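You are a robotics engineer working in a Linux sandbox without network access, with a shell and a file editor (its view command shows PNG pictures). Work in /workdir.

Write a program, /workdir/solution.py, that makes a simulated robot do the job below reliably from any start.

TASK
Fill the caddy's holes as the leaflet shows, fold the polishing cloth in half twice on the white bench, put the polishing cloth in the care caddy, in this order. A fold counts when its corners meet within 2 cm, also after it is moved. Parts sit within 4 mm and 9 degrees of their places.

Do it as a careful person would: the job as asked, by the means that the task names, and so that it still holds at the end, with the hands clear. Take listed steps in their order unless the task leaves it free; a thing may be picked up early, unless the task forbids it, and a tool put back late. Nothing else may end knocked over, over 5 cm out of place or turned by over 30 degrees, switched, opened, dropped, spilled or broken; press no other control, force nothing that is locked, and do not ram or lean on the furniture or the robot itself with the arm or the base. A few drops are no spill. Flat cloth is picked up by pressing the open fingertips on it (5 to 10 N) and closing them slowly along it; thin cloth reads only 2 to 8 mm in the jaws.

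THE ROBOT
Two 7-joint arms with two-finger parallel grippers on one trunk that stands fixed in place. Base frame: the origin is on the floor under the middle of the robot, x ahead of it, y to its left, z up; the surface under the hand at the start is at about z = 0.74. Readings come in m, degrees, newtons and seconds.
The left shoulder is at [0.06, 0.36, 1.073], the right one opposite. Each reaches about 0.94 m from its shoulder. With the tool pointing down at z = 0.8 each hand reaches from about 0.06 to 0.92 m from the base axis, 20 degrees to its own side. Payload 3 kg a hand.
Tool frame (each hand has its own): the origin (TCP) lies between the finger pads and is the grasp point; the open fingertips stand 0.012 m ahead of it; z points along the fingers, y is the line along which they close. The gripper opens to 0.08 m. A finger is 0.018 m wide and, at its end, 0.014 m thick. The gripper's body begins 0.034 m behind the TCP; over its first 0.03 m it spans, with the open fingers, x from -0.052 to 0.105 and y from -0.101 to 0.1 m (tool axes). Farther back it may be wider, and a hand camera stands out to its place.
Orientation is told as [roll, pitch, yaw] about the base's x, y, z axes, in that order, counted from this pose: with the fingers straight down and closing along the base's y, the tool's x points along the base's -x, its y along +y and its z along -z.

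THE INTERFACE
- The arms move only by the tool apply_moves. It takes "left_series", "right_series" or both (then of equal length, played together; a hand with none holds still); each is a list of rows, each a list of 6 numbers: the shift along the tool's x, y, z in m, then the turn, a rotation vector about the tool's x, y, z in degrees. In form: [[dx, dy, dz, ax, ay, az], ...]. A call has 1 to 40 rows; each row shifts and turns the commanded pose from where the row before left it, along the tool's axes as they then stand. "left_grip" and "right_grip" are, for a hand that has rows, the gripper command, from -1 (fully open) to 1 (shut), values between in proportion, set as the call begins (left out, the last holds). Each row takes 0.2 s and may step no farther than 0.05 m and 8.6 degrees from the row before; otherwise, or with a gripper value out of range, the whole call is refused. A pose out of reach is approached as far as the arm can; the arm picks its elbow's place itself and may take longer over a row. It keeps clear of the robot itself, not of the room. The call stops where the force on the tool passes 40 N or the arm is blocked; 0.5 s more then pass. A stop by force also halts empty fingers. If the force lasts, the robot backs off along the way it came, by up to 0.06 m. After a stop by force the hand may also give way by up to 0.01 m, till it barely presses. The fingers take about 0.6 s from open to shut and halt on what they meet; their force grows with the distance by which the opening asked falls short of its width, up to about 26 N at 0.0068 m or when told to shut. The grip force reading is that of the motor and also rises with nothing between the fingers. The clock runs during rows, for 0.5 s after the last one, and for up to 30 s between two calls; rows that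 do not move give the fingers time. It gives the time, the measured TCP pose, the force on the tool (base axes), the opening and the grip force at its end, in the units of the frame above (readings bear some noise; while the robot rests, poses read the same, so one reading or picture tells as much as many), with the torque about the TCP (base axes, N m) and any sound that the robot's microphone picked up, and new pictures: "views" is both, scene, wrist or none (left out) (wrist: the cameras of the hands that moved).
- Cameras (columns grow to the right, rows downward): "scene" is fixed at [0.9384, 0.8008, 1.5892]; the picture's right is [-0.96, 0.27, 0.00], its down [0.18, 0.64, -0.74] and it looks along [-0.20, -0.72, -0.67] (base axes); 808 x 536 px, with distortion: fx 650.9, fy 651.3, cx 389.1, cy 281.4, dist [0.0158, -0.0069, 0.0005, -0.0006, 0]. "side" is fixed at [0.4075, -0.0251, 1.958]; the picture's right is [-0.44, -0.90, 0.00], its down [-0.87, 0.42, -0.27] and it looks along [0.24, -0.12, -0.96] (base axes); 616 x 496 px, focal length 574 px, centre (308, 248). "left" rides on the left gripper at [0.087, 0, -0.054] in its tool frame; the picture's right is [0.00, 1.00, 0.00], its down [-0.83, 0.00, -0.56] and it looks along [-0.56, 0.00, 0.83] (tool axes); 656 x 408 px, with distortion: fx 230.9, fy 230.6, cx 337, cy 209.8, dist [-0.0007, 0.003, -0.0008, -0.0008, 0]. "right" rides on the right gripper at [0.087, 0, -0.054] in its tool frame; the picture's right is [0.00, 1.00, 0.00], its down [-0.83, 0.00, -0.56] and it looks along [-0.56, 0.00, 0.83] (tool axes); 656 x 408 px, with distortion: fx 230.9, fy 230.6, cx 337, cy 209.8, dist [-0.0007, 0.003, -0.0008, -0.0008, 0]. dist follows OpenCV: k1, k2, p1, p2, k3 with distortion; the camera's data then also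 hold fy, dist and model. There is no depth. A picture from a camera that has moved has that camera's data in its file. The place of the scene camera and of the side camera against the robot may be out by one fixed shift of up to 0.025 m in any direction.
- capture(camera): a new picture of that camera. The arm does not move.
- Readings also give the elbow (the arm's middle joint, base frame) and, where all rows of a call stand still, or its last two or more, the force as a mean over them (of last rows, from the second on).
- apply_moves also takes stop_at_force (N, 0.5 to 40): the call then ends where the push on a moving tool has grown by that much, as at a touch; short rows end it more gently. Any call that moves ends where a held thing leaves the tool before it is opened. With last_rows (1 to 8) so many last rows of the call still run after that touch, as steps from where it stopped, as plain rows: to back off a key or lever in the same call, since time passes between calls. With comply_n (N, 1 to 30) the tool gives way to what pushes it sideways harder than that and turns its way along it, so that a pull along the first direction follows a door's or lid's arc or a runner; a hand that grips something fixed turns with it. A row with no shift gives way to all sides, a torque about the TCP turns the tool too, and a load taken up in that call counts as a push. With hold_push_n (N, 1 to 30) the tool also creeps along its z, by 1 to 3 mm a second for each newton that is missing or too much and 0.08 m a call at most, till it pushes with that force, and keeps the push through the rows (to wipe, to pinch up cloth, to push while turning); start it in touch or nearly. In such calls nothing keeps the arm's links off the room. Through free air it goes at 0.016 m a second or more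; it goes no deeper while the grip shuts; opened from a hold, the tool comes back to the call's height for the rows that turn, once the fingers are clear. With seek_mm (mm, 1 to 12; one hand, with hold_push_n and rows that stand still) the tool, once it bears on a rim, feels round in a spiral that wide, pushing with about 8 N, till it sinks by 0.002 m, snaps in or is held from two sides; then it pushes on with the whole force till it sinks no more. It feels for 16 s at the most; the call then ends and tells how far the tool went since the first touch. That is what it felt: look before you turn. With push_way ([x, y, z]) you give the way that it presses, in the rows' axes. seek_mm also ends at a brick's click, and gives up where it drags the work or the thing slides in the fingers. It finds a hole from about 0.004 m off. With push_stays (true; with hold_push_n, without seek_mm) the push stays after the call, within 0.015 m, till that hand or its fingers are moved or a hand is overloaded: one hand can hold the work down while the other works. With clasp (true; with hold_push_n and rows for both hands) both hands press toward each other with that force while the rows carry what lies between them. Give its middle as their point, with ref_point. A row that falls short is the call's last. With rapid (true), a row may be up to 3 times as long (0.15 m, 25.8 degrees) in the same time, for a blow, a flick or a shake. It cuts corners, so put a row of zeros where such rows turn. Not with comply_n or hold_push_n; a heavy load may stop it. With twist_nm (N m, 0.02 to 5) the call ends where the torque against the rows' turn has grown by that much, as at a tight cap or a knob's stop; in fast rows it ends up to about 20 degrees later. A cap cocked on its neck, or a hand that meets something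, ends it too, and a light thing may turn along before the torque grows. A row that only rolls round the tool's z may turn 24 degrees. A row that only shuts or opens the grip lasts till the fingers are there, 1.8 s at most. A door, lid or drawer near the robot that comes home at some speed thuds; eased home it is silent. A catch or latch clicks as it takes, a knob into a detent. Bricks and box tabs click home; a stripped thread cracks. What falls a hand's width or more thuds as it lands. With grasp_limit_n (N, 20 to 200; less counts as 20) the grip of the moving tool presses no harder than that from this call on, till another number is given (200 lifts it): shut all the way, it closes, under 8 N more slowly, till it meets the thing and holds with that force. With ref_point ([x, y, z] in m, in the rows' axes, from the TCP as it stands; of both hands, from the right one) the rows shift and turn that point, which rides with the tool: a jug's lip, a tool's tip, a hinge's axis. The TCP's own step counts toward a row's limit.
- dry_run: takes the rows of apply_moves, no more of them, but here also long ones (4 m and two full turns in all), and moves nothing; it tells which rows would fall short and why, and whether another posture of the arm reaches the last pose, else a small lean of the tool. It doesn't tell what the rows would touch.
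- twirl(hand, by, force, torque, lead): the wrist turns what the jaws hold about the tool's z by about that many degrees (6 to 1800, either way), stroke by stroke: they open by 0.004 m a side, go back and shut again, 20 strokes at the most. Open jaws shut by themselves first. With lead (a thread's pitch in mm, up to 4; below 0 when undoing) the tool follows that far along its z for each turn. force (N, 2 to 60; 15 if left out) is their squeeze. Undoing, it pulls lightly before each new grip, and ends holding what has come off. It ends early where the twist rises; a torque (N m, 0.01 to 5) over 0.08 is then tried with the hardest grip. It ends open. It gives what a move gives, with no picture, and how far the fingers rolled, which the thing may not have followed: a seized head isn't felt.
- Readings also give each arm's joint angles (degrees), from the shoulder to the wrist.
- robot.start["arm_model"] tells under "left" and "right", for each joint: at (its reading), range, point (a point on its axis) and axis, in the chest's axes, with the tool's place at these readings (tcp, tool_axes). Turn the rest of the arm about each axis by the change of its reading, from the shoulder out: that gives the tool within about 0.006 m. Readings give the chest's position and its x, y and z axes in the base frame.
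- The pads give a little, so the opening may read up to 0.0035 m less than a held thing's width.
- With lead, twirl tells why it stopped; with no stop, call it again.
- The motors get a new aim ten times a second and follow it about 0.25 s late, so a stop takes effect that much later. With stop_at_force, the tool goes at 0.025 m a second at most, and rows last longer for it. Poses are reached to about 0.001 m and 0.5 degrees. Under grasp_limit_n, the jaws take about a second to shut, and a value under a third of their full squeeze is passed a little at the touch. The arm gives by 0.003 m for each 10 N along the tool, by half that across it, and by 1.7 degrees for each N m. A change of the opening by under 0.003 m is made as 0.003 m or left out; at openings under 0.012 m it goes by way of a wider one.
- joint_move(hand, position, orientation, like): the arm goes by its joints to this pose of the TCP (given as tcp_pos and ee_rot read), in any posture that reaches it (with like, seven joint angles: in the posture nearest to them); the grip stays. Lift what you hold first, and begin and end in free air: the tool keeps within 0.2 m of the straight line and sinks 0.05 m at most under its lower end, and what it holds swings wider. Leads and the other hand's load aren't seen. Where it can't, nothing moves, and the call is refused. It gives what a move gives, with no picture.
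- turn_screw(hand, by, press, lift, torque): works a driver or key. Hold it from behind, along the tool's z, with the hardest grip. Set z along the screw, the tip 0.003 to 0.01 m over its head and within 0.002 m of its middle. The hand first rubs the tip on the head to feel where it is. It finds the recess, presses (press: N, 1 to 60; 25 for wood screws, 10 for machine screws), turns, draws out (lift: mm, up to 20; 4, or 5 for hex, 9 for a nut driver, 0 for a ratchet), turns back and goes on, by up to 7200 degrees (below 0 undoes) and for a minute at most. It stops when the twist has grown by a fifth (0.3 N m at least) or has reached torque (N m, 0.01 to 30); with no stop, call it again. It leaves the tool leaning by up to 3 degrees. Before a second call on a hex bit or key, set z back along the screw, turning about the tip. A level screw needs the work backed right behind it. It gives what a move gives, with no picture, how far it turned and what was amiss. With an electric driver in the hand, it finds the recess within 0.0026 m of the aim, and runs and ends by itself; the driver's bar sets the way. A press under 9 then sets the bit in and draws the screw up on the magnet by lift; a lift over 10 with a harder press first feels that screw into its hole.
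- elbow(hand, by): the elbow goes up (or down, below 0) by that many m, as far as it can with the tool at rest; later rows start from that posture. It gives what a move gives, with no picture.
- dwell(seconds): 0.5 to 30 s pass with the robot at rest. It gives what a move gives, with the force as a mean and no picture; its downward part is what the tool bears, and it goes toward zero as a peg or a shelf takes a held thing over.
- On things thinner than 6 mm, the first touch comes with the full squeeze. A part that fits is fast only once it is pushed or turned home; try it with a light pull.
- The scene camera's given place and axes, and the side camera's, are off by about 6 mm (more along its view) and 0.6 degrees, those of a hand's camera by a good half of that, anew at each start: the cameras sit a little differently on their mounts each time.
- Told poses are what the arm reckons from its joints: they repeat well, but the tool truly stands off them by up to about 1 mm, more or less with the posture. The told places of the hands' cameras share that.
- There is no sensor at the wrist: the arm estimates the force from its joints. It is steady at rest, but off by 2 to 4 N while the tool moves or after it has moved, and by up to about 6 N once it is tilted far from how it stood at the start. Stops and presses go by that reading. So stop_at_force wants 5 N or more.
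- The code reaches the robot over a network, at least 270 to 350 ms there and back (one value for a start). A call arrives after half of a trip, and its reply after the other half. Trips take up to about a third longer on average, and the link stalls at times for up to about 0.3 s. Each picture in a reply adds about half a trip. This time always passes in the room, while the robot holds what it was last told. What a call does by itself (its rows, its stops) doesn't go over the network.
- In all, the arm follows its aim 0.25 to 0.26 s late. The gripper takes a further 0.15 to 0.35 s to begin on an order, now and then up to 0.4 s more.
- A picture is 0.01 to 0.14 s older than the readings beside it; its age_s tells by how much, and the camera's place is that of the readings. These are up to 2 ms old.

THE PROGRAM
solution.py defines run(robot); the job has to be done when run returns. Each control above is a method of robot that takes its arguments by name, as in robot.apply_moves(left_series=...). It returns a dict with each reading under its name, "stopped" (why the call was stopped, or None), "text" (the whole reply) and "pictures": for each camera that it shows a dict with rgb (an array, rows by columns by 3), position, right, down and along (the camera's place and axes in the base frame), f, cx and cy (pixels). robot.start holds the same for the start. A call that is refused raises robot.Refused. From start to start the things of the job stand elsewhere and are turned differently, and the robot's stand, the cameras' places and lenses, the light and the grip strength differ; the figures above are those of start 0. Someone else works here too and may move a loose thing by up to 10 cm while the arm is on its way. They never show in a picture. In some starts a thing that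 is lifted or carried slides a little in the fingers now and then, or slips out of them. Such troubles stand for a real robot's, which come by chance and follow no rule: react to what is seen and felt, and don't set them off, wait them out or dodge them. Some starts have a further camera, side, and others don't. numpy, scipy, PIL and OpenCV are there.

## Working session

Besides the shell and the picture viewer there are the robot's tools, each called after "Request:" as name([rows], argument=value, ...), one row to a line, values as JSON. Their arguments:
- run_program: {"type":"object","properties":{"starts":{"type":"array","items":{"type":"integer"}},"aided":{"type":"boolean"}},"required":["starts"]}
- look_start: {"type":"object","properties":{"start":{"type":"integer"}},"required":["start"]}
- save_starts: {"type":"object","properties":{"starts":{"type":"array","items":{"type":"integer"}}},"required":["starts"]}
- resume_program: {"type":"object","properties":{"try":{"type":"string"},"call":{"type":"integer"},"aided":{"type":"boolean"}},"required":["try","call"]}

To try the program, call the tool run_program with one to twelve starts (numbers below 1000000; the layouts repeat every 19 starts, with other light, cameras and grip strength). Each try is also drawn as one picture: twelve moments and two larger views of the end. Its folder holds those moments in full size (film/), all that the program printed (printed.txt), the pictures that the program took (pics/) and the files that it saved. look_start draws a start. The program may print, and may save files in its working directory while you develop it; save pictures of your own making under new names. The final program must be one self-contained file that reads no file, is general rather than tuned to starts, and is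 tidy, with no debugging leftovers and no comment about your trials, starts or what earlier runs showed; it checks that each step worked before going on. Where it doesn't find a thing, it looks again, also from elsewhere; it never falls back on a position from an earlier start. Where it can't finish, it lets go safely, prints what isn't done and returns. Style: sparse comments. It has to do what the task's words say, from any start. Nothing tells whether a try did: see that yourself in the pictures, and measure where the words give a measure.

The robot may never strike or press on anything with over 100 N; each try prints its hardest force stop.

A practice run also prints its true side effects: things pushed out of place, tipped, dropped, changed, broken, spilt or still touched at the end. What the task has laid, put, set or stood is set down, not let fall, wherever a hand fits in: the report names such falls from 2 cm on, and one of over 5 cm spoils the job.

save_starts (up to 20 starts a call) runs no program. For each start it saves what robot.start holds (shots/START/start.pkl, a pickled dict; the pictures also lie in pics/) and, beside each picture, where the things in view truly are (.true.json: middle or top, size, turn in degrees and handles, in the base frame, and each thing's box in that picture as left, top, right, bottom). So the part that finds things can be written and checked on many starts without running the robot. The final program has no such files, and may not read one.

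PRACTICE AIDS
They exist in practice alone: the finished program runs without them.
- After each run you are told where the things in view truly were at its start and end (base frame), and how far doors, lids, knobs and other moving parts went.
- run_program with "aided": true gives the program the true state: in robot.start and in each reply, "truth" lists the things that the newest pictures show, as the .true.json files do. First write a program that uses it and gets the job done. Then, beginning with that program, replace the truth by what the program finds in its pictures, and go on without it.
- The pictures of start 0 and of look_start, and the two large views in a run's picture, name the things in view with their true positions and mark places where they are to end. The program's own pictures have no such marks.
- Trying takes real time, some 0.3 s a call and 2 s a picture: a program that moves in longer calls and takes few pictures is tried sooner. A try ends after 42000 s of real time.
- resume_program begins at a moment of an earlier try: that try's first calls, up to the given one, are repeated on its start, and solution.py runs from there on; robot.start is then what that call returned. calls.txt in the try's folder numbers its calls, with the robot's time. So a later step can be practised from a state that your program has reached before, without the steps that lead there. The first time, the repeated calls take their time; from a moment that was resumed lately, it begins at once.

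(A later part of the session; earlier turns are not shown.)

```bash
cd /workdir && ls && cat dev/base.py && cat dev/e5.py
```

```text
dev
pics
runs
shots
solution.py
start0
v
import numpy as np, pickle, os, time
from scipy.spatial.transform import Rotation as Rot
np.set_printoptions(precision=4,suppress=True,linewidth=200)
R0=np.diag([-1.,1,-1]); H=['left','right']; Z=np.array([0,0,1.])
def L(*a): print(*a,file=open('log.txt','a'))
def ori(yaw=0,lean=0,roll=0): return Rot.from_euler('xyz',[roll,-lean,yaw],degrees=True).as_matrix()@R0
def unit(v): return np.asarray(v,float)/np.linalg.norm(v)
def yawx(v): return np.degrees(np.arctan2(-v[1],-v[0]))
def startno(): return int(os.getcwd().split('start')[-1].split('_')[0])
def about(ax,deg): return Rot.from_rotvec(unit(ax)*np.radians(deg)).as_matrix()
def at(p,z): return np.array([p[0],p[1],z])
class B:
    def __init__(s,robot):
        s.robot=robot; s.r=robot.start; s.T={}; s.see(robot.start)
    def see(s,r):
        for t in r.get('truth',[]):
            s.T[t['name']+('T' if 'top' in t else '')]=t
    def pose(s,h):
        r=s.r; return np.array(r[h+'_tcp_pos']),Rot.from_euler('xyz',r[h+'_ee_rot'],degrees=True).as_matrix()@R0
    def call(s,tag='',**k):
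        t=time.time(); r=s.robot.apply_moves(**k); s.r=r; s.see(r)
        for h in H:
            if h+'_series' in k: L(tag,h[0],r[h+'_tcp_pos'],r[h+'_ee_rot'],'F',r[h+'_contact_force'],'w',r[h+'_grip_width'],r['clock'],r['stopped'] or '',round(time.time()-t))
        return r
    def series(s,ways,step,ang):
        cur={h:s.pose(h) for h in ways}; out={h:[] for h in ways}
        for i in range(len(next(iter(ways.values())))):
            n=1;d={}
            for h in ways:
                p0,Ra=cur[h]; p,R=ways[h][i]; p=np.array(p,float); rv=Rot.from_matrix(Ra.T@R).as_rotvec(); d[h]=(p0,Ra,p,rv); cur[h]=(p,R)
                n=max(n,int(np.ceil(max(np.linalg.norm(p-p0)/step,np.degrees(np.linalg.norm(rv))/ang))))
            for h,(p0,Ra,p,rv) in d.items():
                for j in range(n): out[h].append(list((Ra@Rot.from_rotvec(rv*j/n).as_matrix()).T@(p-p0)/n)+list(np.degrees(rv)/n))
        return {h+'_series':v for h,v in out.items()}
    def via(s,ways,step=0.04,ang=8,tag='',grip=None,**k):
        if grip is not None:
            for h in ways: k[h+'_grip']=1-(grip[h] if isinstance(grip,dict) else grip)/0.04
        return s.call(tag,**s.series(ways,step,ang),**k)
    def go(s,goals,**k): return s.via({h:[g] for h,g in goals.items()},**k)
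    def still(s,hs,n,tag='',grip=None,**k):
        for h in hs:
            k[h+'_series']=[[0]*6]*n
            if grip is not None: k[h+'_grip']=1-(grip[h] if isinstance(grip,dict) else grip)/0.04
        return s.call(tag,**k)
    def corners(s): return np.array(s.T['polishing cloth']['own_corners'])
    def up(s,hs,dz,**k): return s.go({h:(s.pose(h)[0]+Z*dz,s.pose(h)[1]) for h in hs},**k)
    def pinch(s,goals,W,speed,F=7):
        hs=list(goals)
        s.go({h:(at(p,0.80),R) for h,(p,R) in goals.items()},grip=W)
        s.go({h:(at(p,0.7545),R) for h,(p,R) in goals.items()},step=0.02)
        s.still(hs,3,hold_push_n=F,tag='push')
        k={}
        if speed=='limit': k['grasp_limit_n']=25
        if speed=='steps':
            for f in (0.7,0.4): s.still(hs,1,grip={h:W[h]*f for h in hs},hold_push_n=F,tag='part')
        s.still(hs,4,grip=0,hold_push_n=F,tag='shut',views='wrist',**k)
        return all(s.r[h+'_grip_width']>0.0013 for h in hs)
def mm(v): return np.round(np.asarray(v)*1000).astype(int).tolist()
VAR={0:dict(W=(0.04,0.04),on=(0,0.007),h=0.006,roll=0,sp='fast'),1:dict(W=(0.04,0.04),on=(0,0.007),h=0.02,roll=0,sp='limit'),2:dict(W=(0.04,0.04),on=(0.007,0),h=0.015,roll=25,sp='steps'),
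     3:dict(W=(0.04,0.04),on=(0.007,0),h=0.004,roll=0,Z=1,sp='limit'),4:dict(W=(0.04,0.04),on=(0,0.007),h=0.03,roll=40,sp='limit'),5:dict(W=(0.05,0.05),on=(-0.01,-0.015),h=0.012,roll=0,sp='steps')}
def run(robot):
    b=B(robot); C=b.corners(); V=VAR[startno()//19%6]; L(V)
    near={'left':0,'right':1}; far={'left':3,'right':2}
    x0=b.T['white benchT']['top'][0]-0.33
    d=unit(C[3]+C[2]-C[0]-C[1]); s=unit(C[0]-C[1]); out={'left':s,'right':-s}
    def rep(tag):
        C=b.corners(); L('#',tag,[mm([(C[near[h]]-C[far[h]])@d,(C[near[h]]-C[far[h]])@out[h],C[near[h]][2]-.741,C[far[h]][2]-.741])+[b.r[h+'_grip_width']*1000] for h in H])
    R={h:ori(yawx(out[h])) for h in H}
    W=dict(zip(H,V['W'])); on=dict(zip(H,V['on']))
    P={h:C[near[h]]-out[h]*0.02+d*(W[h]/2+on[h]) for h in H}
    b.go({h:(at(P[h],0.9),R[h]) for h in H},grip=W)
    ok=b.pinch({h:(P[h],R[h]) for h in H},W,V['sp']); rep('shut')
    if not ok: return
    Q={h:b.pose(h)[0] for h in H}; S={h:W[h]+on[h] for h in H}
    mid=(C[2]+C[3])/2
    if V.get('Z'):
        G={h:C[far[h]]+d*(x0+0.04-mid[0])/d[0]-out[h]*0.02 for h in H}
        way=[(0.02,0.02),(0.02,0.05),(0.02,0.09),(0.02,0.13),(0.02,0.17),(0.01,0.21),(0,0.25),(-0.01,0.27),(-0.01,0.28),(-0.01,0.28),(0,0.27),(0.02,0.255),(0.045,0.24),(0.07,0.225),(0.095,0.205),(0.12,0.18),(0.14,0.155),(0.155,0.13),(0.16,0.11),(0.15,0.10),(0.13,0.095),(0.105,0.09),(0.08,0.075),(0.06,0.055)]
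        pts={h:[(at(G[h]+d*u,0.753+z),R[h]) for u,z in way] for h in H}
        b.via({h:pts[h][:10] for h in H},views='both'); L('#',mm(b.corners()))
        b.via({h:pts[h][10:] for h in H},views='both'); L('#',mm(b.corners()))
        C=b.corners()
        E={h:C[far[h]]+d*(S[h]-0.005)-out[h]*0.02 for h in H}
        b.via({h:[(at(E[h]+d*u,0.753+z),R[h]) for u,z in [(0.015,0.04),(0.005,0.02),(0,V['h'])]] for h in H},views='wrist'); rep('land')
    else:
        G={h:C[far[h]]+d*((x0+0.19-mid[0])/d[0]-0.225)-out[h]*0.02 for h in H}
        b.via({h:[(at(Q[h]+(G[h]-Q[h])*u,0.753+0.08*min(1,2*u)),R[h]) for u in np.linspace(0,1,8)[1:]] for h in H},tag='drag',views='wrist')
        C=b.corners()
        E={h:C[far[h]]-d*(S[h]-0.005+V['h']*0.4)-out[h]*0.02 for h in H}
        way=[(-0.16,0.10),(-0.135,0.108),(-0.11,0.108),(-0.08,0.10),(-0.055,0.085),(-0.035,0.062),(-0.02,0.045),(-0.008,max(0.027,V['h'])),(0,V['h']),(0,V['h'])]
        b.via({h:[(at(E[h]+d*u,0.753+z),about(s,V['roll']*min(1,(k+1)/6))@R[h]) for k,(u,z) in enumerate(way)] for h in H},tag='arc',views='wrist'); rep('land')
    b.still(H,3,grip=0.04 if V['roll'] else 0.08,views='wrist'); rep('open')
    b.up(H,0.07,step=0.02,views='wrist'); rep('up')
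    b.still(H,8,views='wrist'); rep('later')
```

```bash
cd /workdir && cat dev/geo.py dev/show.py dev/sh2.py dev/mont.py && cat v/ov.txt && ls runs
```

```text
import numpy as np, cv2, pickle
from scipy.spatial.transform import Rotation as Rot
from scipy.optimize import least_squares
class Cam:
    def __init__(s,p):
        s.rgb=p['rgb']; s.c=np.array(p['position'],float)
        M=np.stack([p['right'],p['down'],p['along']],1).astype(float)
        u,_,v=np.linalg.svd(M); s.R=u@v
        s.K=np.array([[p['f'],0,p['cx']],[0,p.get('fy',p['f']),p['cy']],[0,0,1.]]); s.d=np.array(p.get('dist',[0]*5),float)
    def proj(s,P):
        q=(np.asarray(P,float)-s.c)@s.R; x=q[...,0]/q[...,2]; y=q[...,1]/q[...,2]
        k1,k2,p1,p2,k3=s.d; r2=x*x+y*y; k=1+k1*r2+k2*r2**2+k3*r2**3
        return np.stack([s.K[0,0]*(x*k+2*p1*x*y+p2*(r2+2*x*x))+s.K[0,2],s.K[1,1]*(y*k+p1*(r2+2*y*y)+2*p2*x*y)+s.K[1,2]],-1)
    def ray(s,uv):
        n=cv2.undistortPoints(np.asarray(uv,float).reshape(-1,1,2),s.K,s.d)[:,0]
        return np.c_[n,np.ones(len(n))]@s.R.T
    def hit(s,uv,z):
        r=s.ray(uv); return s.c+r*((z-s.c[2])/r[:,2:])
    def rect(s,O,U,V,nu,nv):
        a,b=np.meshgrid(np.arange(nu),np.arange(nv))
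        uv=s.proj(O+a[...,None]*U+b[...,None]*V).astype(np.float32)
        return cv2.remap(s.rgb,uv[...,0],uv[...,1],cv2.INTER_CUBIC)
import sys,cv2,glob
sys.path.insert(0,'/workdir/dev')
from mont import tile
out=sys.argv[1]; cols=int(sys.argv[2]); w=int(sys.argv[3]); fs=sys.argv[4:]
ims=[]
for f in fs:
    im=cv2.imread(f); cv2.putText(im,f.split('/')[-1][:-4],(5,18),0,0.6,(0,255,255),2); ims.append(im)
h=int(w*ims[0].shape[0]/ims[0].shape[1])
cv2.imwrite(out,tile(ims,cols,w,h))
import cv2,glob,sys
sys.path.insert(0,'/workdir/dev')
from mont import tile
run=sys.argv[1]; cols=int(sys.argv[2]); w=int(sys.argv[3]); ims=[]
for spec in sys.argv[4:]:
    cam,*rest=spec.split(':')
    fs=sorted(glob.glob(f'/workdir/runs/{run}/pics/*_{cam}.png'))[1:]
    if rest and rest[0]: fs=[fs[int(i)] for i in rest[0].split(',')] if ',' in rest[0] or '~' not in rest[0] else fs[slice(*[int(x) if x else None for x in rest[0].split('~')])]
    for f in fs:
        im=cv2.imread(f)
        if len(rest)>1:
            x0,y0,x1,y1=map(int,rest[1].split(',')); im=im[y0:y1,x0:x1]
        s=w/im.shape[1]; im=cv2.resize(im,None,fx=s,fy=s,interpolation=cv2.INTER_AREA if s<1 else cv2.INTER_CUBIC)
        cv2.putText(im,f.split('/')[-1][:-4],(5,18),0,0.55,(0,255,255),2); ims.append(im)
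cv2.imwrite('/workdir/v/a.png',tile(ims,cols,w,ims[0].shape[0]))
import pickle,json,numpy as np,cv2,sys
def tile(ims,cols,w,h):
    rows=(len(ims)+cols-1)//cols
    o=np.zeros((rows*h,cols*w,3),np.uint8)
    for k,im in enumerate(ims):
        s=min(w/im.shape[1],h/im.shape[0])
        r=cv2.resize(im,None,fx=s,fy=s,interpolation=cv2.INTER_AREA if s<1 else cv2.INTER_CUBIC)[:h,:w]
        o[k//cols*h:k//cols*h+r.shape[0],k%cols*w:k%cols*w+r.shape[1]]=r
    return o
if __name__=='__main__':
  for part,(a,b) in enumerate([(1,7),(7,13),(13,19)]):
    ims=[]
    for i in range(a,b):
        s=pickle.load(open(f'shots/{i}/start.pkl','rb'))
        im=s['pictures']['scene']['rgb'][...,::-1].copy()
        cv2.putText(im,str(i),(10,30),0,1,(0,0,255),2)
        ims.append(im)
    cv2.imwrite(f'v/scene{part}.png',tile(ims,3,660,450))
== 0 ['scene', 'right', 'left', 'side'] [0.5084, 0.1786, 1.0845] [0.5753, -0.3654, 1.0671] [0.0, 0.0, 0.0] [0.0001, -0.0, 1.0728] {'scene': ((536, 808), 650.9, [0.94, 0.8, 1.59]), 'left': ((408, 656), 230.9, [0.42, 0.18, 1.14]), 'side': ((496, 616), 573.8, [0.41, -0.03, 1.96])}
    care caddy [0.638, -0.278, 0.758] [0.26, 0.27, 0.036] -7.0 
    care caddyT [0.635, -0.307, 0.746] [0.248, 0.199] -7.0 
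    marker holder [0.571, -0.075, 0.75] [0.036, 0.164, 0.02] -99.0 
    oil bottle [0.828, -0.026, 0.791] [0.034, 0.034, 0.102] 158.0 
    polish bottle [0.828, -0.116, 0.798] [0.042, 0.042, 0.117] 39.0 
    polishing cloth [0.68, 0.175, 0.74]   [[0.845, 0.044, 0.741], [0.807, 0.343, 0.741], [0.505, 0.311, 0.741], [0.543, 0.012, 0.741]]
    red wax crayon [0.752, -0.045, 0.776] [0.02, 0.02, 0.072] -83.0 
    stencil brush [0.633, -0.085, 0.797] [0.016, 0.016, 0.102] -99.0 
    touch-up marker [0.55, -0.072, 0.794] [0.019, 0.019, 0.096] -99.0 
    white benchT [0.81, -0.015, 0.74] [0.9, 0.66] -90.0 
    yellow wax crayon [0.697, -0.075, 0.776] [0.02, 0.02, 0.072] 56.0 
== 1 ['scene', 'right', 'left', 'side'] [0.6561, 0.1995, 1.0449] [0.53, -0.2704, 1.0121] [0.0, 0.0, 0.0] [-0.0001, -0.0, 1.0731] {'scene': ((536, 808), 493.5, [0.98, -0.74, 1.59]), 'left': ((408, 656), 230.9, [0.57, 0.2, 1.1]), 'side': ((496, 616), 681.4, [0.36, 0.18, 1.88])}
    care caddy [0.578, -0.296, 0.758] [0.26, 0.27, 0.036] -93.0 
    care caddyT [0.548, -0.294, 0.746] [0.248, 0.199] -93.0 
    care kit leaflet [0.934, -0.02, 0.873] [0.42, 0.193, 0.265] -94.0 
    marker holder [0.604, -0.096, 0.75] [0.036, 0.164, 0.02] -78.0 
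    oil bottle [0.773, -0.066, 0.791] [0.034, 0.034, 0.102] -161.0 
    polish bottle [0.764, -0.227, 0.798] [0.042, 0.042, 0.117] 81.0 
    polishing cloth [0.609, 0.206, 0.74]   [[0.769, 0.342, 0.741], [0.468, 0.377, 0.741], [0.439, 0.076, 0.741], [0.741, 0.042, 0.741]]
    red wax crayon [0.666, -0.023, 0.776] [0.02, 0.02, 0.072] 59.0 
    stencil brush [0.666, -0.082, 0.797] [0.016, 0.016, 0.102] -78.0 
    touch-up marker [0.584, -0.1, 0.794] [0.019, 0.019, 0.096] -78.0 
    white benchT [0.71, -0.015, 0.74] [0.9, 0.66] -90.0 
    yellow wax crayon [0.415, -0.097, 0.776] [0.02, 0.02, 0.072] 7.0 
== 2 ['scene', 'right', 'left', 'side'] [0.5579, 0.1563, 1.088] [0.5138, -0.2483, 0.9872] [0.0, 0.0, 0.0] [-0.0, 0.0001, 1.0732] {'scene': ((536, 808), 741.5, [1.27, 0.56, 2.03]), 'left': ((408, 656), 230.9, [0.47, 0.16, 1.14]), 'side': ((496, 616), 681.4, [0.26, 1.03, 1.77])}
    care caddy [0.567, -0.26, 0.758] [0.26, 0.27, 0.036] -89.0 
    care caddyT [0.537, -0.26, 0.746] [0.248, 0.199] -89.0 
    care kit leaflet [0.903, 0.027, 0.873] [0.42, 0.193, 0.265] -94.0 
    marker holder [0.502, -0.064, 0.75] [0.036, 0.164, 0.02] -85.0 
    oil bottle [0.769, -0.23, 0.791] [0.034, 0.034, 0.102] -113.0 
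    polish bottle [0.743, -0.12, 0.798] [0.042, 0.042, 0.117] 4.0 
    polishing cloth [0.579, 0.198, 0.74]   [[0.732, 0.343, 0.741], [0.429, 0.361, 0.741], [0.417, 0.059, 0.741], [0.72, 0.041, 0.741]]
    red wax crayon [0.474, -0.003, 0.776] [0.02, 0.02, 0.072] -168.0 
    stencil brush [0.565, -0.058, 0.797] [0.016, 0.016, 0.102] -85.0 
    touch-up marker [0.481, -0.066, 0.794] [0.019, 0.019, 0.096] -85.0 
    white benchT [0.71, -0.015, 0.74] [0.9, 0.66] -90.0 
    yellow wax crayon [0.679, -0.069, 0.776] [0.02, 0.02, 0.072] 134.0 
== 3 ['scene', 'right', 'left', 'side'] [0.659, 0.2253, 1.0691] [0.4929, -0.2838, 1.0903] [0.0, 0.1, -0.1] [-0.0001, -0.0002, 1.073] {'scene': ((536, 808), 741.5, [0.25, -1.05, 1.65]), 'left': ((408, 656), 230.9, [0.57, 0.22, 1.12]), 'side': ((496, 616), 588.7, [0.52, -0.18, 1.92])}
    care caddy [0.673, -0.27, 0.758] [0.26, 0.27, 0.036] -90.0 
    care caddyT [0.643, -0.27, 0.746] [0.248, 0.199] -90.0 
    care kit leaflet [0.954, -0.003, 0.873] [0.42, 0.193, 0.265] -91.0 
    marker holder [0.59, -0.059, 0.75] [0.036, 0.164, 0.02] -78.0 
    oil bottle [0.805, -0.095, 0.791] [0.034, 0.034, 0.102] 52.0 
    polish bottle [0.735, -0.087, 0.798] [0.042, 0.042, 0.117] 60.0 
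    polishing cloth [0.628, 0.252, 0.74]   [[0.786, 0.391, 0.741], [0.484, 0.421, 0.741], [0.461, 0.12, 0.741], [0.763, 0.09, 0.741]]
    red wax crayon [0.45, 0.027, 0.776] [0.02, 0.02, 0.072] -152.0 
    stencil brush [0.652, -0.046, 0.797] [0.016, 0.016, 0.102] -78.0 
    touch-up marker [0.569, -0.063, 0.794] [0.019, 0.019, 0.096] -78.0 
    white benchT [0.76, 0.035, 0.74] [0.9, 0.66] -90.0 
    yellow wax crayon [0.765, 0.022, 0.776] [0.02, 0.02, 0.072] -28.0 
== 4 ['scene', 'right', 'left', 'side'] [0.4821, 0.055, 0.9938] [0.4589, -0.3659, 1.0706] [0.0, 0.0, 0.0] [0.0, -0.0001, 1.0729] {'scene': ((536, 808), 672.7, [0.36, -0.94, 1.44]), 'left': ((408, 656), 230.9, [0.4, 0.06, 1.05]), 'side': ((496, 616), 432.3, [0.89, -0.36, 1.93])}
    care caddy [0.667, -0.408, 0.758] [0.26, 0.27, 0.036] -79.0 
    care caddyT [0.638, -0.414, 0.746] [0.248, 0.199] -79.0 
    marker holder [0.608, -0.198, 0.75] [0.036, 0.164, 0.02] -100.0 
    oil bottle [0.729, -0.186, 0.791] [0.034, 0.034, 0.102] -92.0 
    polish bottle [0.798, -0.17, 0.798] [0.042, 0.042, 0.117] 131.0 
    polishing cloth [0.68, 0.073, 0.74]   [[0.833, 0.217, 0.741], [0.531, 0.237, 0.741], [0.517, -0.065, 0.741], [0.82, -0.084, 0.741]]
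    red wax crayon [0.573, -0.129, 0.776] [0.02, 0.02, 0.072] -161.0 
    stencil brush [0.67, -0.209, 0.797] [0.016, 0.016, 0.102] -100.0 
    touch-up marker [0.587, -0.194, 0.794] [0.019, 0.019, 0.096] -100.0 
    white benchT [0.81, -0.115, 0.74] [0.9, 0.66] -90.0 
    yellow wax crayon [0.49, -0.123, 0.776] [0.02, 0.02, 0.072] 145.0 
== 5 ['scene', 'right', 'left', 'side'] [0.6014, 0.1245, 1.0447] [0.5893, -0.2706, 1.0785] [0.0, -0.1, 0.0] [0.0002, -0.0, 1.073] {'scene': ((536, 808), 741.5, [-0.06, -1.34, 1.88]), 'left': ((408, 656), 230.9, [0.52, 0.12, 1.1]), 'side': ((496, 616), 580.3, [1.1, 0.02, 1.91])}
    care caddy [0.618, -0.277, 0.758] [0.26, 0.27, 0.036] -90.0 
    care caddyT [0.588, -0.277, 0.746] [0.248, 0.199] -90.0 
    marker holder [0.57, -0.067, 0.75] [0.036, 0.164, 0.02] -104.0 
    oil bottle [0.808, -0.174, 0.791] [0.034, 0.034, 0.102] 85.0 
    polish bottle [0.761, -0.083, 0.798] [0.042, 0.042, 0.117] 133.0 
    polishing cloth [0.676, 0.149, 0.74]   [[0.832, 0.007, 0.741], [0.814, 0.309, 0.741], [0.51, 0.296, 0.741], [0.529, -0.006, 0.741]]
    red wax crayon [0.674, 0.016, 0.777] [0.02, 0.02, 0.072] 117.0 
    stencil brush [0.632, -0.082, 0.797] [0.016, 0.016, 0.102] -104.0 
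    touch-up marker [0.55, -0.062, 0.794] [0.019, 0.019, 0.096] -104.0 
    white benchT [0.81, -0.015, 0.74] [0.9, 0.66] -90.0 
    yellow wax crayon [0.691, -0.034, 0.776] [0.02, 0.02, 0.072] 66.0 
== 6 ['scene', 'right', 'left', 'side'] [0.5973, 0.1104, 1.0057] [0.4962, -0.3219, 1.0185] [0.0, 0.0, 0.0] [0.0002, 0.0001, 1.0731] {'scene': ((536, 808), 673.3, [1.31, 0.47, 1.54]), 'left': ((408, 656), 230.9, [0.51, 0.11, 1.06]), 'side': ((496, 616), 555.8, [0.36, 0.16, 1.9])}
    care caddy [0.621, -0.385, 0.758] [0.26, 0.27, 0.036] -177.0 
    care caddyT [0.62, -0.356, 0.746] [0.248, 0.199] -177.0 
    marker holder [0.516, -0.171, 0.75] [0.036, 0.164, 0.02] -100.0 
    oil bottle [0.779, -0.141, 0.791] [0.034, 0.034, 0.102] 28.0 
    polish bottle [0.683, -0.169, 0.798] [0.042, 0.042, 0.117] 58.0 
    polishing cloth [0.634, 0.094, 0.74]   [[0.789, -0.049, 0.741], [0.773, 0.252, 0.741], [0.47, 0.243, 0.741], [0.485, -0.059, 0.741]]
    red wax crayon [0.795, -0.281, 0.776] [0.02, 0.02, 0.072] 128.0 
    stencil brush [0.578, -0.182, 0.797] [0.016, 0.016, 0.102] -100.0 
    touch-up marker [0.495, -0.168, 0.794] [0.019, 0.019, 0.096] -100.0 
    white benchT [0.76, -0.115, 0.74] [0.9, 0.66] -90.0 
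    yellow wax crayon [0.446, -0.258, 0.776] [0.02, 0.02, 0.072] -115.0 
== 7 ['scene', 'right', 'left', 'side'] [0.5818, 0.158, 1.0748] [0.5002, -0.2951, 0.9962] [0.0, 0.0, -0.1] [-0.0001, 0.0, 1.073] {'scene': ((536, 808), 720.6, [1.15, 0.45, 1.74]), 'left': ((408, 656), 230.9, [0.5, 0.16, 1.13]), 'side': ((496, 616), 602.1, [0.44, -0.26, 1.91])}
    care caddy [0.661, -0.372, 0.758] [0.26, 0.27, 0.036] 84.0 
    care caddyT [0.69, -0.375, 0.746] [0.248, 0.199] 84.0 
    marker holder [0.599, -0.16, 0.75] [0.036, 0.164, 0.02] -96.0 
    oil bottle [0.804, -0.138, 0.791] [0.034, 0.034, 0.102] 165.0 
    polish bottle [0.88, -0.255, 0.798] [0.042, 0.042, 0.117] 144.0 
    polishing cloth [0.691, 0.116, 0.74]   [[0.859, -0.012, 0.741], [0.814, 0.287, 0.741], [0.513, 0.248, 0.741], [0.558, -0.05, 0.741]]
    red wax crayon [0.504, -0.078, 0.776] [0.02, 0.02, 0.072] 168.0 
    stencil brush [0.662, -0.166, 0.797] [0.016, 0.016, 0.102] -96.0 
    touch-up marker [0.578, -0.158, 0.794] [0.019, 0.019, 0.096] -96.0 
    white benchT [0.81, -0.065, 0.74] [0.9, 0.66] -90.0 
    yellow wax crayon [0.605, -0.071, 0.776] [0.02, 0.02, 0.072] -74.0 
== 8 ['scene', 'right', 'left', 'side'] [0.5372, 0.3042, 1.0913] [0.6334, -0.1856, 1.0171] [0.0, 0.0, 0.0] [-0.0001, -0.0, 1.0731] {'scene': ((536, 808), 741.5, [-0.01, 0.99, 1.7]), 'left': ((408, 656), 230.9, [0.45, 0.3, 1.14]), 'side': ((496, 616), 608.0, [0.8, 0.24, 1.94])}
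    care caddy [0.611, -0.185, 0.758] [0.26, 0.27, 0.036] -104.0 
    care caddyT [0.582, -0.178, 0.746] [0.248, 0.199] -104.0 
    marker holder [0.587, 0.013, 0.75] [0.036, 0.164, 0.02] -86.0 
    oil bottle [0.702, 0.076, 0.791] [0.034, 0.034, 0.102] -169.0 
    polish bottle [0.784, 0.058, 0.798] [0.042, 0.042, 0.117] -114.0 
    polishing cloth [0.645, 0.283, 0.74]   [[0.796, 0.136, 0.741], [0.788, 0.438, 0.741], [0.485, 0.436, 0.741], [0.492, 0.134, 0.741]]
    red wax crayon [0.518, 0.066, 0.776] [0.02, 0.02, 0.072] 115.0 
    stencil brush [0.649, 0.017, 0.797] [0.016, 0.016, 0.102] -86.0 
    touch-up marker [0.566, 0.012, 0.794] [0.019, 0.019, 0.096] -86.0 
    white benchT [0.76, 0.085, 0.74] [0.9, 0.66] -90.0 
    yellow wax crayon [0.445, 0.161, 0.776] [0.02, 0.02, 0.072] 165.0 
== 9 ['scene', 'right', 'left', 'side'] [0.6443, 0.1525, 1.0564] [0.4565, -0.3444, 1.0508] [0.0, 0.0, 0.0] [0.0001, -0.0001, 1.0732] {'scene': ((536, 808), 570.3, [0.16, 0.71, 1.45]), 'left': ((408, 656), 230.9, [0.56, 0.15, 1.11]), 'side': ((496, 616), 584.1, [0.36, -0.06, 1.96])}
    care caddy [0.601, -0.373, 0.758] [0.26, 0.27, 0.036] 4.0 
    care caddyT [0.603, -0.403, 0.746] [0.248, 0.199] 4.0 
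    marker holder [0.543, -0.117, 0.75] [0.036, 0.164, 0.02] -106.0 
    oil bottle [0.8, -0.24, 0.791] [0.034, 0.034, 0.102] -90.0 
    polish bottle [0.801, -0.081, 0.798] [0.042, 0.042, 0.117] -130.0 
    polishing cloth [0.628, 0.166, 0.74]   [[0.794, 0.036, 0.741], [0.753, 0.336, 0.741], [0.452, 0.301, 0.741], [0.493, 0.001, 0.741]]
    red wax crayon [0.666, -0.097, 0.776] [0.02, 0.02, 0.072] 88.0 
    stencil brush [0.604, -0.134, 0.797] [0.016, 0.016, 0.102] -106.0 
    touch-up marker [0.523, -0.111, 0.794] [0.019, 0.019, 0.096] -106.0 
    white benchT [0.76, -0.065, 0.74] [0.9, 0.66] -90.0 
    yellow wax crayon [0.447, -0.034, 0.776] [0.02, 0.02, 0.072] -164.0 
== 10 ['scene', 'right', 'left', 'side'] [0.6697, 0.1454, 1.0238] [0.4761, -0.3293, 1.0878] [0.0, 0.0, 0.0] [0.0001, -0.0002, 1.073] {'scene': ((536, 808), 661.9, [0.22, -0.84, 1.53]), 'left': ((408, 656), 230.9, [0.58, 0.15, 1.08]), 'side': ((496, 616), 515.7, [0.22, 0.06, 1.9])}
    care caddy [0.532, -0.333, 0.758] [0.26, 0.27, 0.036] -84.0 
    care caddyT [0.503, -0.337, 0.746] [0.248, 0.199] -84.0 
    marker holder [0.464, -0.124, 0.75] [0.036, 0.164, 0.02] -108.0 
    oil bottle [0.597, -0.123, 0.791] [0.034, 0.034, 0.102] 7.0 
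    polish bottle [0.748, -0.244, 0.798] [0.042, 0.042, 0.117] -166.0 
    polishing cloth [0.576, 0.099, 0.74]   [[0.732, -0.043, 0.741], [0.713, 0.259, 0.741], [0.41, 0.246, 0.741], [0.429, -0.056, 0.741]]
    red wax crayon [0.745, -0.127, 0.776] [0.02, 0.02, 0.072] -141.0 
    stencil brush [0.524, -0.144, 0.797] [0.016, 0.016, 0.102] -108.0 
    touch-up marker [0.444, -0.118, 0.794] [0.019, 0.019, 0.096] -108.0 
    white benchT [0.71, -0.065, 0.74] [0.9, 0.66] -90.0 
    yellow wax crayon [0.667, -0.088, 0.776] [0.02, 0.02, 0.072] -113.0 
== 11 ['scene', 'right', 'left', 'side'] [0.6266, 0.1648, 1.0462] [0.5844, -0.2825, 1.0517] [0.0, 0.0, 0.0] [0.0001, -0.0001, 1.0728] {'scene': ((536, 808), 728.1, [0.03, -0.7, 1.48]), 'left': ((408, 656), 230.9, [0.54, 0.16, 1.1]), 'side': ((496, 616), 629.4, [0.74, -0.18, 1.96])}
    care caddy [0.601, -0.304, 0.758] [0.26, 0.27, 0.036] 61.0 
    care caddyT [0.627, -0.318, 0.746] [0.248, 0.199] 61.0 
    care kit leaflet [0.918, -0.076, 0.873] [0.42, 0.193, 0.265] -90.0 
    marker holder [0.468, -0.072, 0.75] [0.036, 0.164, 0.02] -91.0 
    oil bottle [0.759, -0.04, 0.791] [0.034, 0.034, 0.102] 121.0 
    polish bottle [0.65, -0.037, 0.798] [0.042, 0.042, 0.117] 97.0 
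    polishing cloth [0.576, 0.149, 0.74]   [[0.732, 0.007, 0.741], [0.714, 0.309, 0.741], [0.41, 0.296, 0.741], [0.429, -0.006, 0.741]]
    red wax crayon [0.592, -0.094, 0.776] [0.02, 0.02, 0.072] -167.0 
    stencil brush [0.531, -0.073, 0.797] [0.016, 0.016, 0.102] -91.0 
    touch-up marker [0.447, -0.072, 0.794] [0.019, 0.019, 0.096] -91.0 
    white benchT [0.71, -0.015, 0.74] [0.9, 0.66] -90.0 
    yellow wax crayon [0.749, 0.025, 0.776] [0.02, 0.02, 0.072] -169.0 
== 12 ['scene', 'right', 'left', 'side'] [0.5791, 0.1131, 0.9992] [0.5109, -0.3339, 1.0115] [0.0, 0.0, 0.1] [0.0001, -0.0001, 1.0728] {'scene': ((536, 808), 654.6, [1.29, -0.03, 1.7]), 'left': ((408, 656), 230.9, [0.49, 0.11, 1.05]), 'side': ((496, 616), 511.4, [0.22, 0.08, 1.89])}
    care caddy [0.47, -0.315, 0.758] [0.26, 0.27, 0.036] -92.0 
    care caddyT [0.441, -0.314, 0.746] [0.248, 0.199] -92.0 
    care kit leaflet [0.86, -0.177, 0.873] [0.42, 0.193, 0.265] -80.0 
    marker holder [0.459, -0.137, 0.75] [0.036, 0.164, 0.02] -86.0 
    oil bottle [0.596, -0.125, 0.791] [0.034, 0.034, 0.102] -52.0 
    polish bottle [0.659, -0.123, 0.798] [0.042, 0.042, 0.117] 7.0 
    polishing cloth [0.502, 0.105, 0.74]   [[0.648, -0.047, 0.741], [0.65, 0.255, 0.741], [0.347, 0.263, 0.741], [0.344, -0.039, 0.741]]
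    red wax crayon [0.39, -0.075, 0.776] [0.02, 0.02, 0.072] -10.0 
    stencil brush [0.522, -0.133, 0.797] [0.016, 0.016, 0.102] -86.0 
    touch-up marker [0.438, -0.139, 0.794] [0.019, 0.019, 0.096] -86.0 
    white benchT [0.66, -0.065, 0.74] [0.9, 0.66] -90.0 
    yellow wax crayon [0.331, -0.103, 0.776] [0.02, 0.02, 0.072] 123.0 
== 13 ['scene', 'right', 'left', 'side'] [0.6433, 0.1744, 1.033] [0.5198, -0.2624, 1.044] [0.0, 0.0, 0.0] [-0.0001, -0.0, 1.0731] {'scene': ((536, 808), 666.0, [0.76, -0.86, 1.46]), 'left': ((408, 656), 230.9, [0.56, 0.18, 1.09]), 'side': ((496, 616), 576.9, [0.44, -0.07, 1.91])}
    care caddy [0.63, -0.242, 0.758] [0.26, 0.27, 0.036] -93.0 
    care caddyT [0.601, -0.24, 0.746] [0.248, 0.199] -93.0 
    marker holder [0.64, -0.039, 0.75] [0.036, 0.164, 0.02] -99.0 
    oil bottle [0.858, -0.123, 0.791] [0.034, 0.034, 0.102] -174.0 
    polish bottle [0.787, -0.046, 0.798] [0.042, 0.042, 0.117] -41.0 
    polishing cloth [0.669, 0.25, 0.74]   [[0.84, 0.372, 0.741], [0.543, 0.432, 0.741], [0.489, 0.135, 0.741], [0.787, 0.075, 0.741]]
    red wax crayon [0.511, -0.042, 0.776] [0.02, 0.02, 0.072] 3.0 
    stencil brush [0.702, -0.049, 0.797] [0.016, 0.016, 0.102] -99.0 
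    touch-up marker [0.619, -0.036, 0.794] [0.019, 0.019, 0.096] -99.0 
    white benchT [0.81, 0.035, 0.74] [0.9, 0.66] -90.0 
    yellow wax crayon [0.681, 0.02, 0.776] [0.02, 0.02, 0.072] -178.0 
== 14 ['scene', 'right', 'left', 'side'] [0.5787, 0.2034, 1.0578] [0.5266, -0.2463, 1.0759] [0.0, 0.1, 0.0] [-0.0, 0.0, 1.0729] {'scene': ((536, 808), 716.8, [1.17, 0.51, 1.73]), 'left': ((408, 656), 230.9, [0.49, 0.2, 1.11]), 'side': ((496, 616), 592.4, [0.39, -0.02, 1.93])}
    care caddy [0.636, -0.255, 0.758] [0.26, 0.27, 0.036] -95.0 
    care caddyT [0.607, -0.252, 0.746] [0.248, 0.199] -95.0 
    marker holder [0.567, -0.066, 0.75] [0.036, 0.164, 0.02] -80.0 
    oil bottle [0.699, -0.065, 0.791] [0.034, 0.034, 0.102] -149.0 
    polish bottle [0.824, -0.193, 0.798] [0.042, 0.042, 0.117] -179.0 
    polishing cloth [0.676, 0.149, 0.74]   [[0.832, 0.007, 0.741], [0.814, 0.309, 0.741], [0.51, 0.296, 0.741], [0.529, -0.006, 0.741]]
    red wax crayon [0.841, -0.065, 0.776] [0.02, 0.02, 0.072] 27.0 
    stencil brush [0.629, -0.055, 0.797] [0.016, 0.016, 0.102] -80.0 
    touch-up marker [0.546, -0.07, 0.794] [0.019, 0.019, 0.096] -80.0 
    white benchT [0.81, -0.015, 0.74] [0.9, 0.66] -90.0 
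    yellow wax crayon [0.592, 0.023, 0.777] [0.02, 0.02, 0.072] 25.0 
== 15 ['scene', 'right', 'left', 'side'] [0.5094, 0.2453, 1.0406] [0.527, -0.2324, 1.0274] [0.0, 0.0, -0.1] [-0.0002, -0.0001, 1.073] {'scene': ((536, 808), 741.5, [1.16, 0.79, 2.0]), 'left': ((408, 656), 230.9, [0.42, 0.25, 1.09]), 'side': ((496, 616), 681.4, [-0.05, 1.2, 1.37])}
    care caddy [0.543, -0.198, 0.758] [0.26, 0.27, 0.036] -91.0 
    care caddyT [0.513, -0.197, 0.746] [0.248, 0.199] -91.0 
    marker holder [0.573, -0.022, 0.75] [0.036, 0.164, 0.02] -94.0 
    oil bottle [0.698, 0.069, 0.791] [0.034, 0.034, 0.102] -158.0 
    polish bottle [0.727, -0.121, 0.798] [0.042, 0.042, 0.117] 41.0 
    polishing cloth [0.576, 0.249, 0.74]   [[0.732, 0.107, 0.741], [0.713, 0.409, 0.741], [0.41, 0.396, 0.741], [0.429, 0.094, 0.741]]
    red wax crayon [0.462, 0.052, 0.776] [0.02, 0.02, 0.072] 54.0 
    stencil brush [0.636, -0.026, 0.797] [0.016, 0.016, 0.102] -94.0 
    touch-up marker [0.552, -0.02, 0.794] [0.019, 0.019, 0.096] -94.0 
    white benchT [0.71, 0.085, 0.74] [0.9, 0.66] -90.0 
    yellow wax crayon [0.565, 0.069, 0.776] [0.02, 0.02, 0.072] 110.0 
== 16 ['scene', 'right', 'left', 'side'] [0.4746, 0.2502, 1.0821] [0.533, -0.1745, 1.0368] [0.0, 0.0, -0.1] [-0.0, -0.0001, 1.0732] {'scene': ((536, 808), 541.6, [0.46, 0.86, 1.58]), 'left': ((408, 656), 230.9, [0.39, 0.25, 1.14]), 'side': ((496, 616), 681.4, [0.32, 0.17, 2.25])}
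    care caddy [0.69, -0.203, 0.758] [0.26, 0.27, 0.036] 99.0 
    care caddyT [0.719, -0.199, 0.746] [0.248, 0.199] 99.0 
    marker holder [0.621, 0.022, 0.75] [0.036, 0.164, 0.02] -75.0 
    oil bottle [0.88, 0.03, 0.791] [0.034, 0.034, 0.102] -42.0 
    polish bottle [0.804, 0.055, 0.798] [0.042, 0.042, 0.117] 53.0 
    polishing cloth [0.726, 0.249, 0.74]   [[0.882, 0.107, 0.741], [0.864, 0.409, 0.741], [0.56, 0.396, 0.741], [0.579, 0.094, 0.741]]
    red wax crayon [0.738, 0.076, 0.776] [0.02, 0.02, 0.072] 124.0 
    stencil brush [0.682, 0.038, 0.797] [0.016, 0.016, 0.102] -75.0 
    touch-up marker [0.6, 0.017, 0.794] [0.019, 0.019, 0.096] -75.0 
    white benchT [0.86, 0.085, 0.74] [0.9, 0.66] -90.0 
    yellow wax crayon [0.777, -0.018, 0.776] [0.02, 0.02, 0.072] 133.0 
== 17 ['scene', 'right', 'left', 'side'] [0.5617, 0.2079, 1.0393] [0.5775, -0.246, 1.0855] [0.0, 0.0, 0.0] [-0.0001, -0.0001, 1.073] {'scene': ((536, 808), 573.2, [0.24, 0.86, 1.41]), 'left': ((408, 656), 230.9, [0.47, 0.21, 1.09]), 'side': ((496, 616), 681.4, [0.19, -0.22, 2.21])}
    care caddy [0.549, -0.25, 0.758] [0.26, 0.27, 0.036] -171.0 
    care caddyT [0.544, -0.221, 0.746] [0.248, 0.199] -171.0 
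    care kit leaflet [0.911, 0.058, 0.873] [0.42, 0.193, 0.265] -92.0 
    marker holder [0.539, 0.017, 0.75] [0.036, 0.164, 0.02] -93.0 
    oil bottle [0.726, 0.022, 0.791] [0.034, 0.034, 0.102] -164.0 
    polish bottle [0.754, -0.079, 0.798] [0.042, 0.042, 0.117] 81.0 
    polishing cloth [0.577, 0.24, 0.74]   [[0.726, 0.091, 0.741], [0.722, 0.392, 0.741], [0.419, 0.395, 0.741], [0.422, 0.093, 0.741]]
    red wax crayon [0.658, -0.06, 0.776] [0.02, 0.02, 0.072] 20.0 
    stencil brush [0.602, 0.013, 0.797] [0.016, 0.016, 0.102] -93.0 
    touch-up marker [0.518, 0.018, 0.794] [0.019, 0.019, 0.096] -93.0 
    white benchT [0.71, 0.035, 0.74] [0.9, 0.66] -90.0 
    yellow wax crayon [0.4, -0.05, 0.776] [0.02, 0.02, 0.072] -149.0 
== 18 ['scene', 'right', 'left', 'side'] [0.5406, 0.1126, 1.0523] [0.5104, -0.3527, 0.9841] [0.0, 0.0, 0.0] [-0.0002, -0.0001, 1.0729] {'scene': ((536, 808), 654.5, [0.2, 0.61, 1.42]), 'left': ((408, 656), 230.9, [0.45, 0.11, 1.11]), 'side': ((496, 616), 482.1, [0.8, -0.02, 1.97])}
    care caddy [0.737, -0.353, 0.758] [0.26, 0.27, 0.036] -176.0 
    care caddyT [0.734, -0.324, 0.746] [0.248, 0.199] -176.0 
    marker holder [0.644, -0.159, 0.75] [0.036, 0.164, 0.02] -91.0 
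    oil bottle [0.794, -0.152, 0.791] [0.034, 0.034, 0.102] 64.0 
    polish bottle [0.884, -0.129, 0.798] [0.042, 0.042, 0.117] 94.0 
    polishing cloth [0.751, 0.087, 0.74]   [[0.91, -0.051, 0.741], [0.885, 0.25, 0.741], [0.582, 0.23, 0.741], [0.607, -0.071, 0.741]]
    red wax crayon [0.591, -0.109, 0.776] [0.02, 0.02, 0.072] 43.0 
    stencil brush [0.707, -0.161, 0.797] [0.016, 0.016, 0.102] -91.0 
    touch-up marker [0.623, -0.159, 0.794] [0.019, 0.019, 0.096] -91.0 
    white benchT [0.86, -0.115, 0.74] [0.9, 0.66] -90.0 
    yellow wax crayon [0.565, -0.243, 0.776] [0.02, 0.02, 0.072] -90.0 
002_start3
003_start1
004_start1
005_start1
005_start13
006_start1
006_start108
006_start13
006_start20
006_start32
006_start39
006_start51
006_start58
006_start70
006_start77
006_start89
006_start96
007_start1
007_start108
007_start13
007_start20
007_start32
007_start39
007_start51
007_start58
007_start70
007_start77
007_start89
007_start96
```

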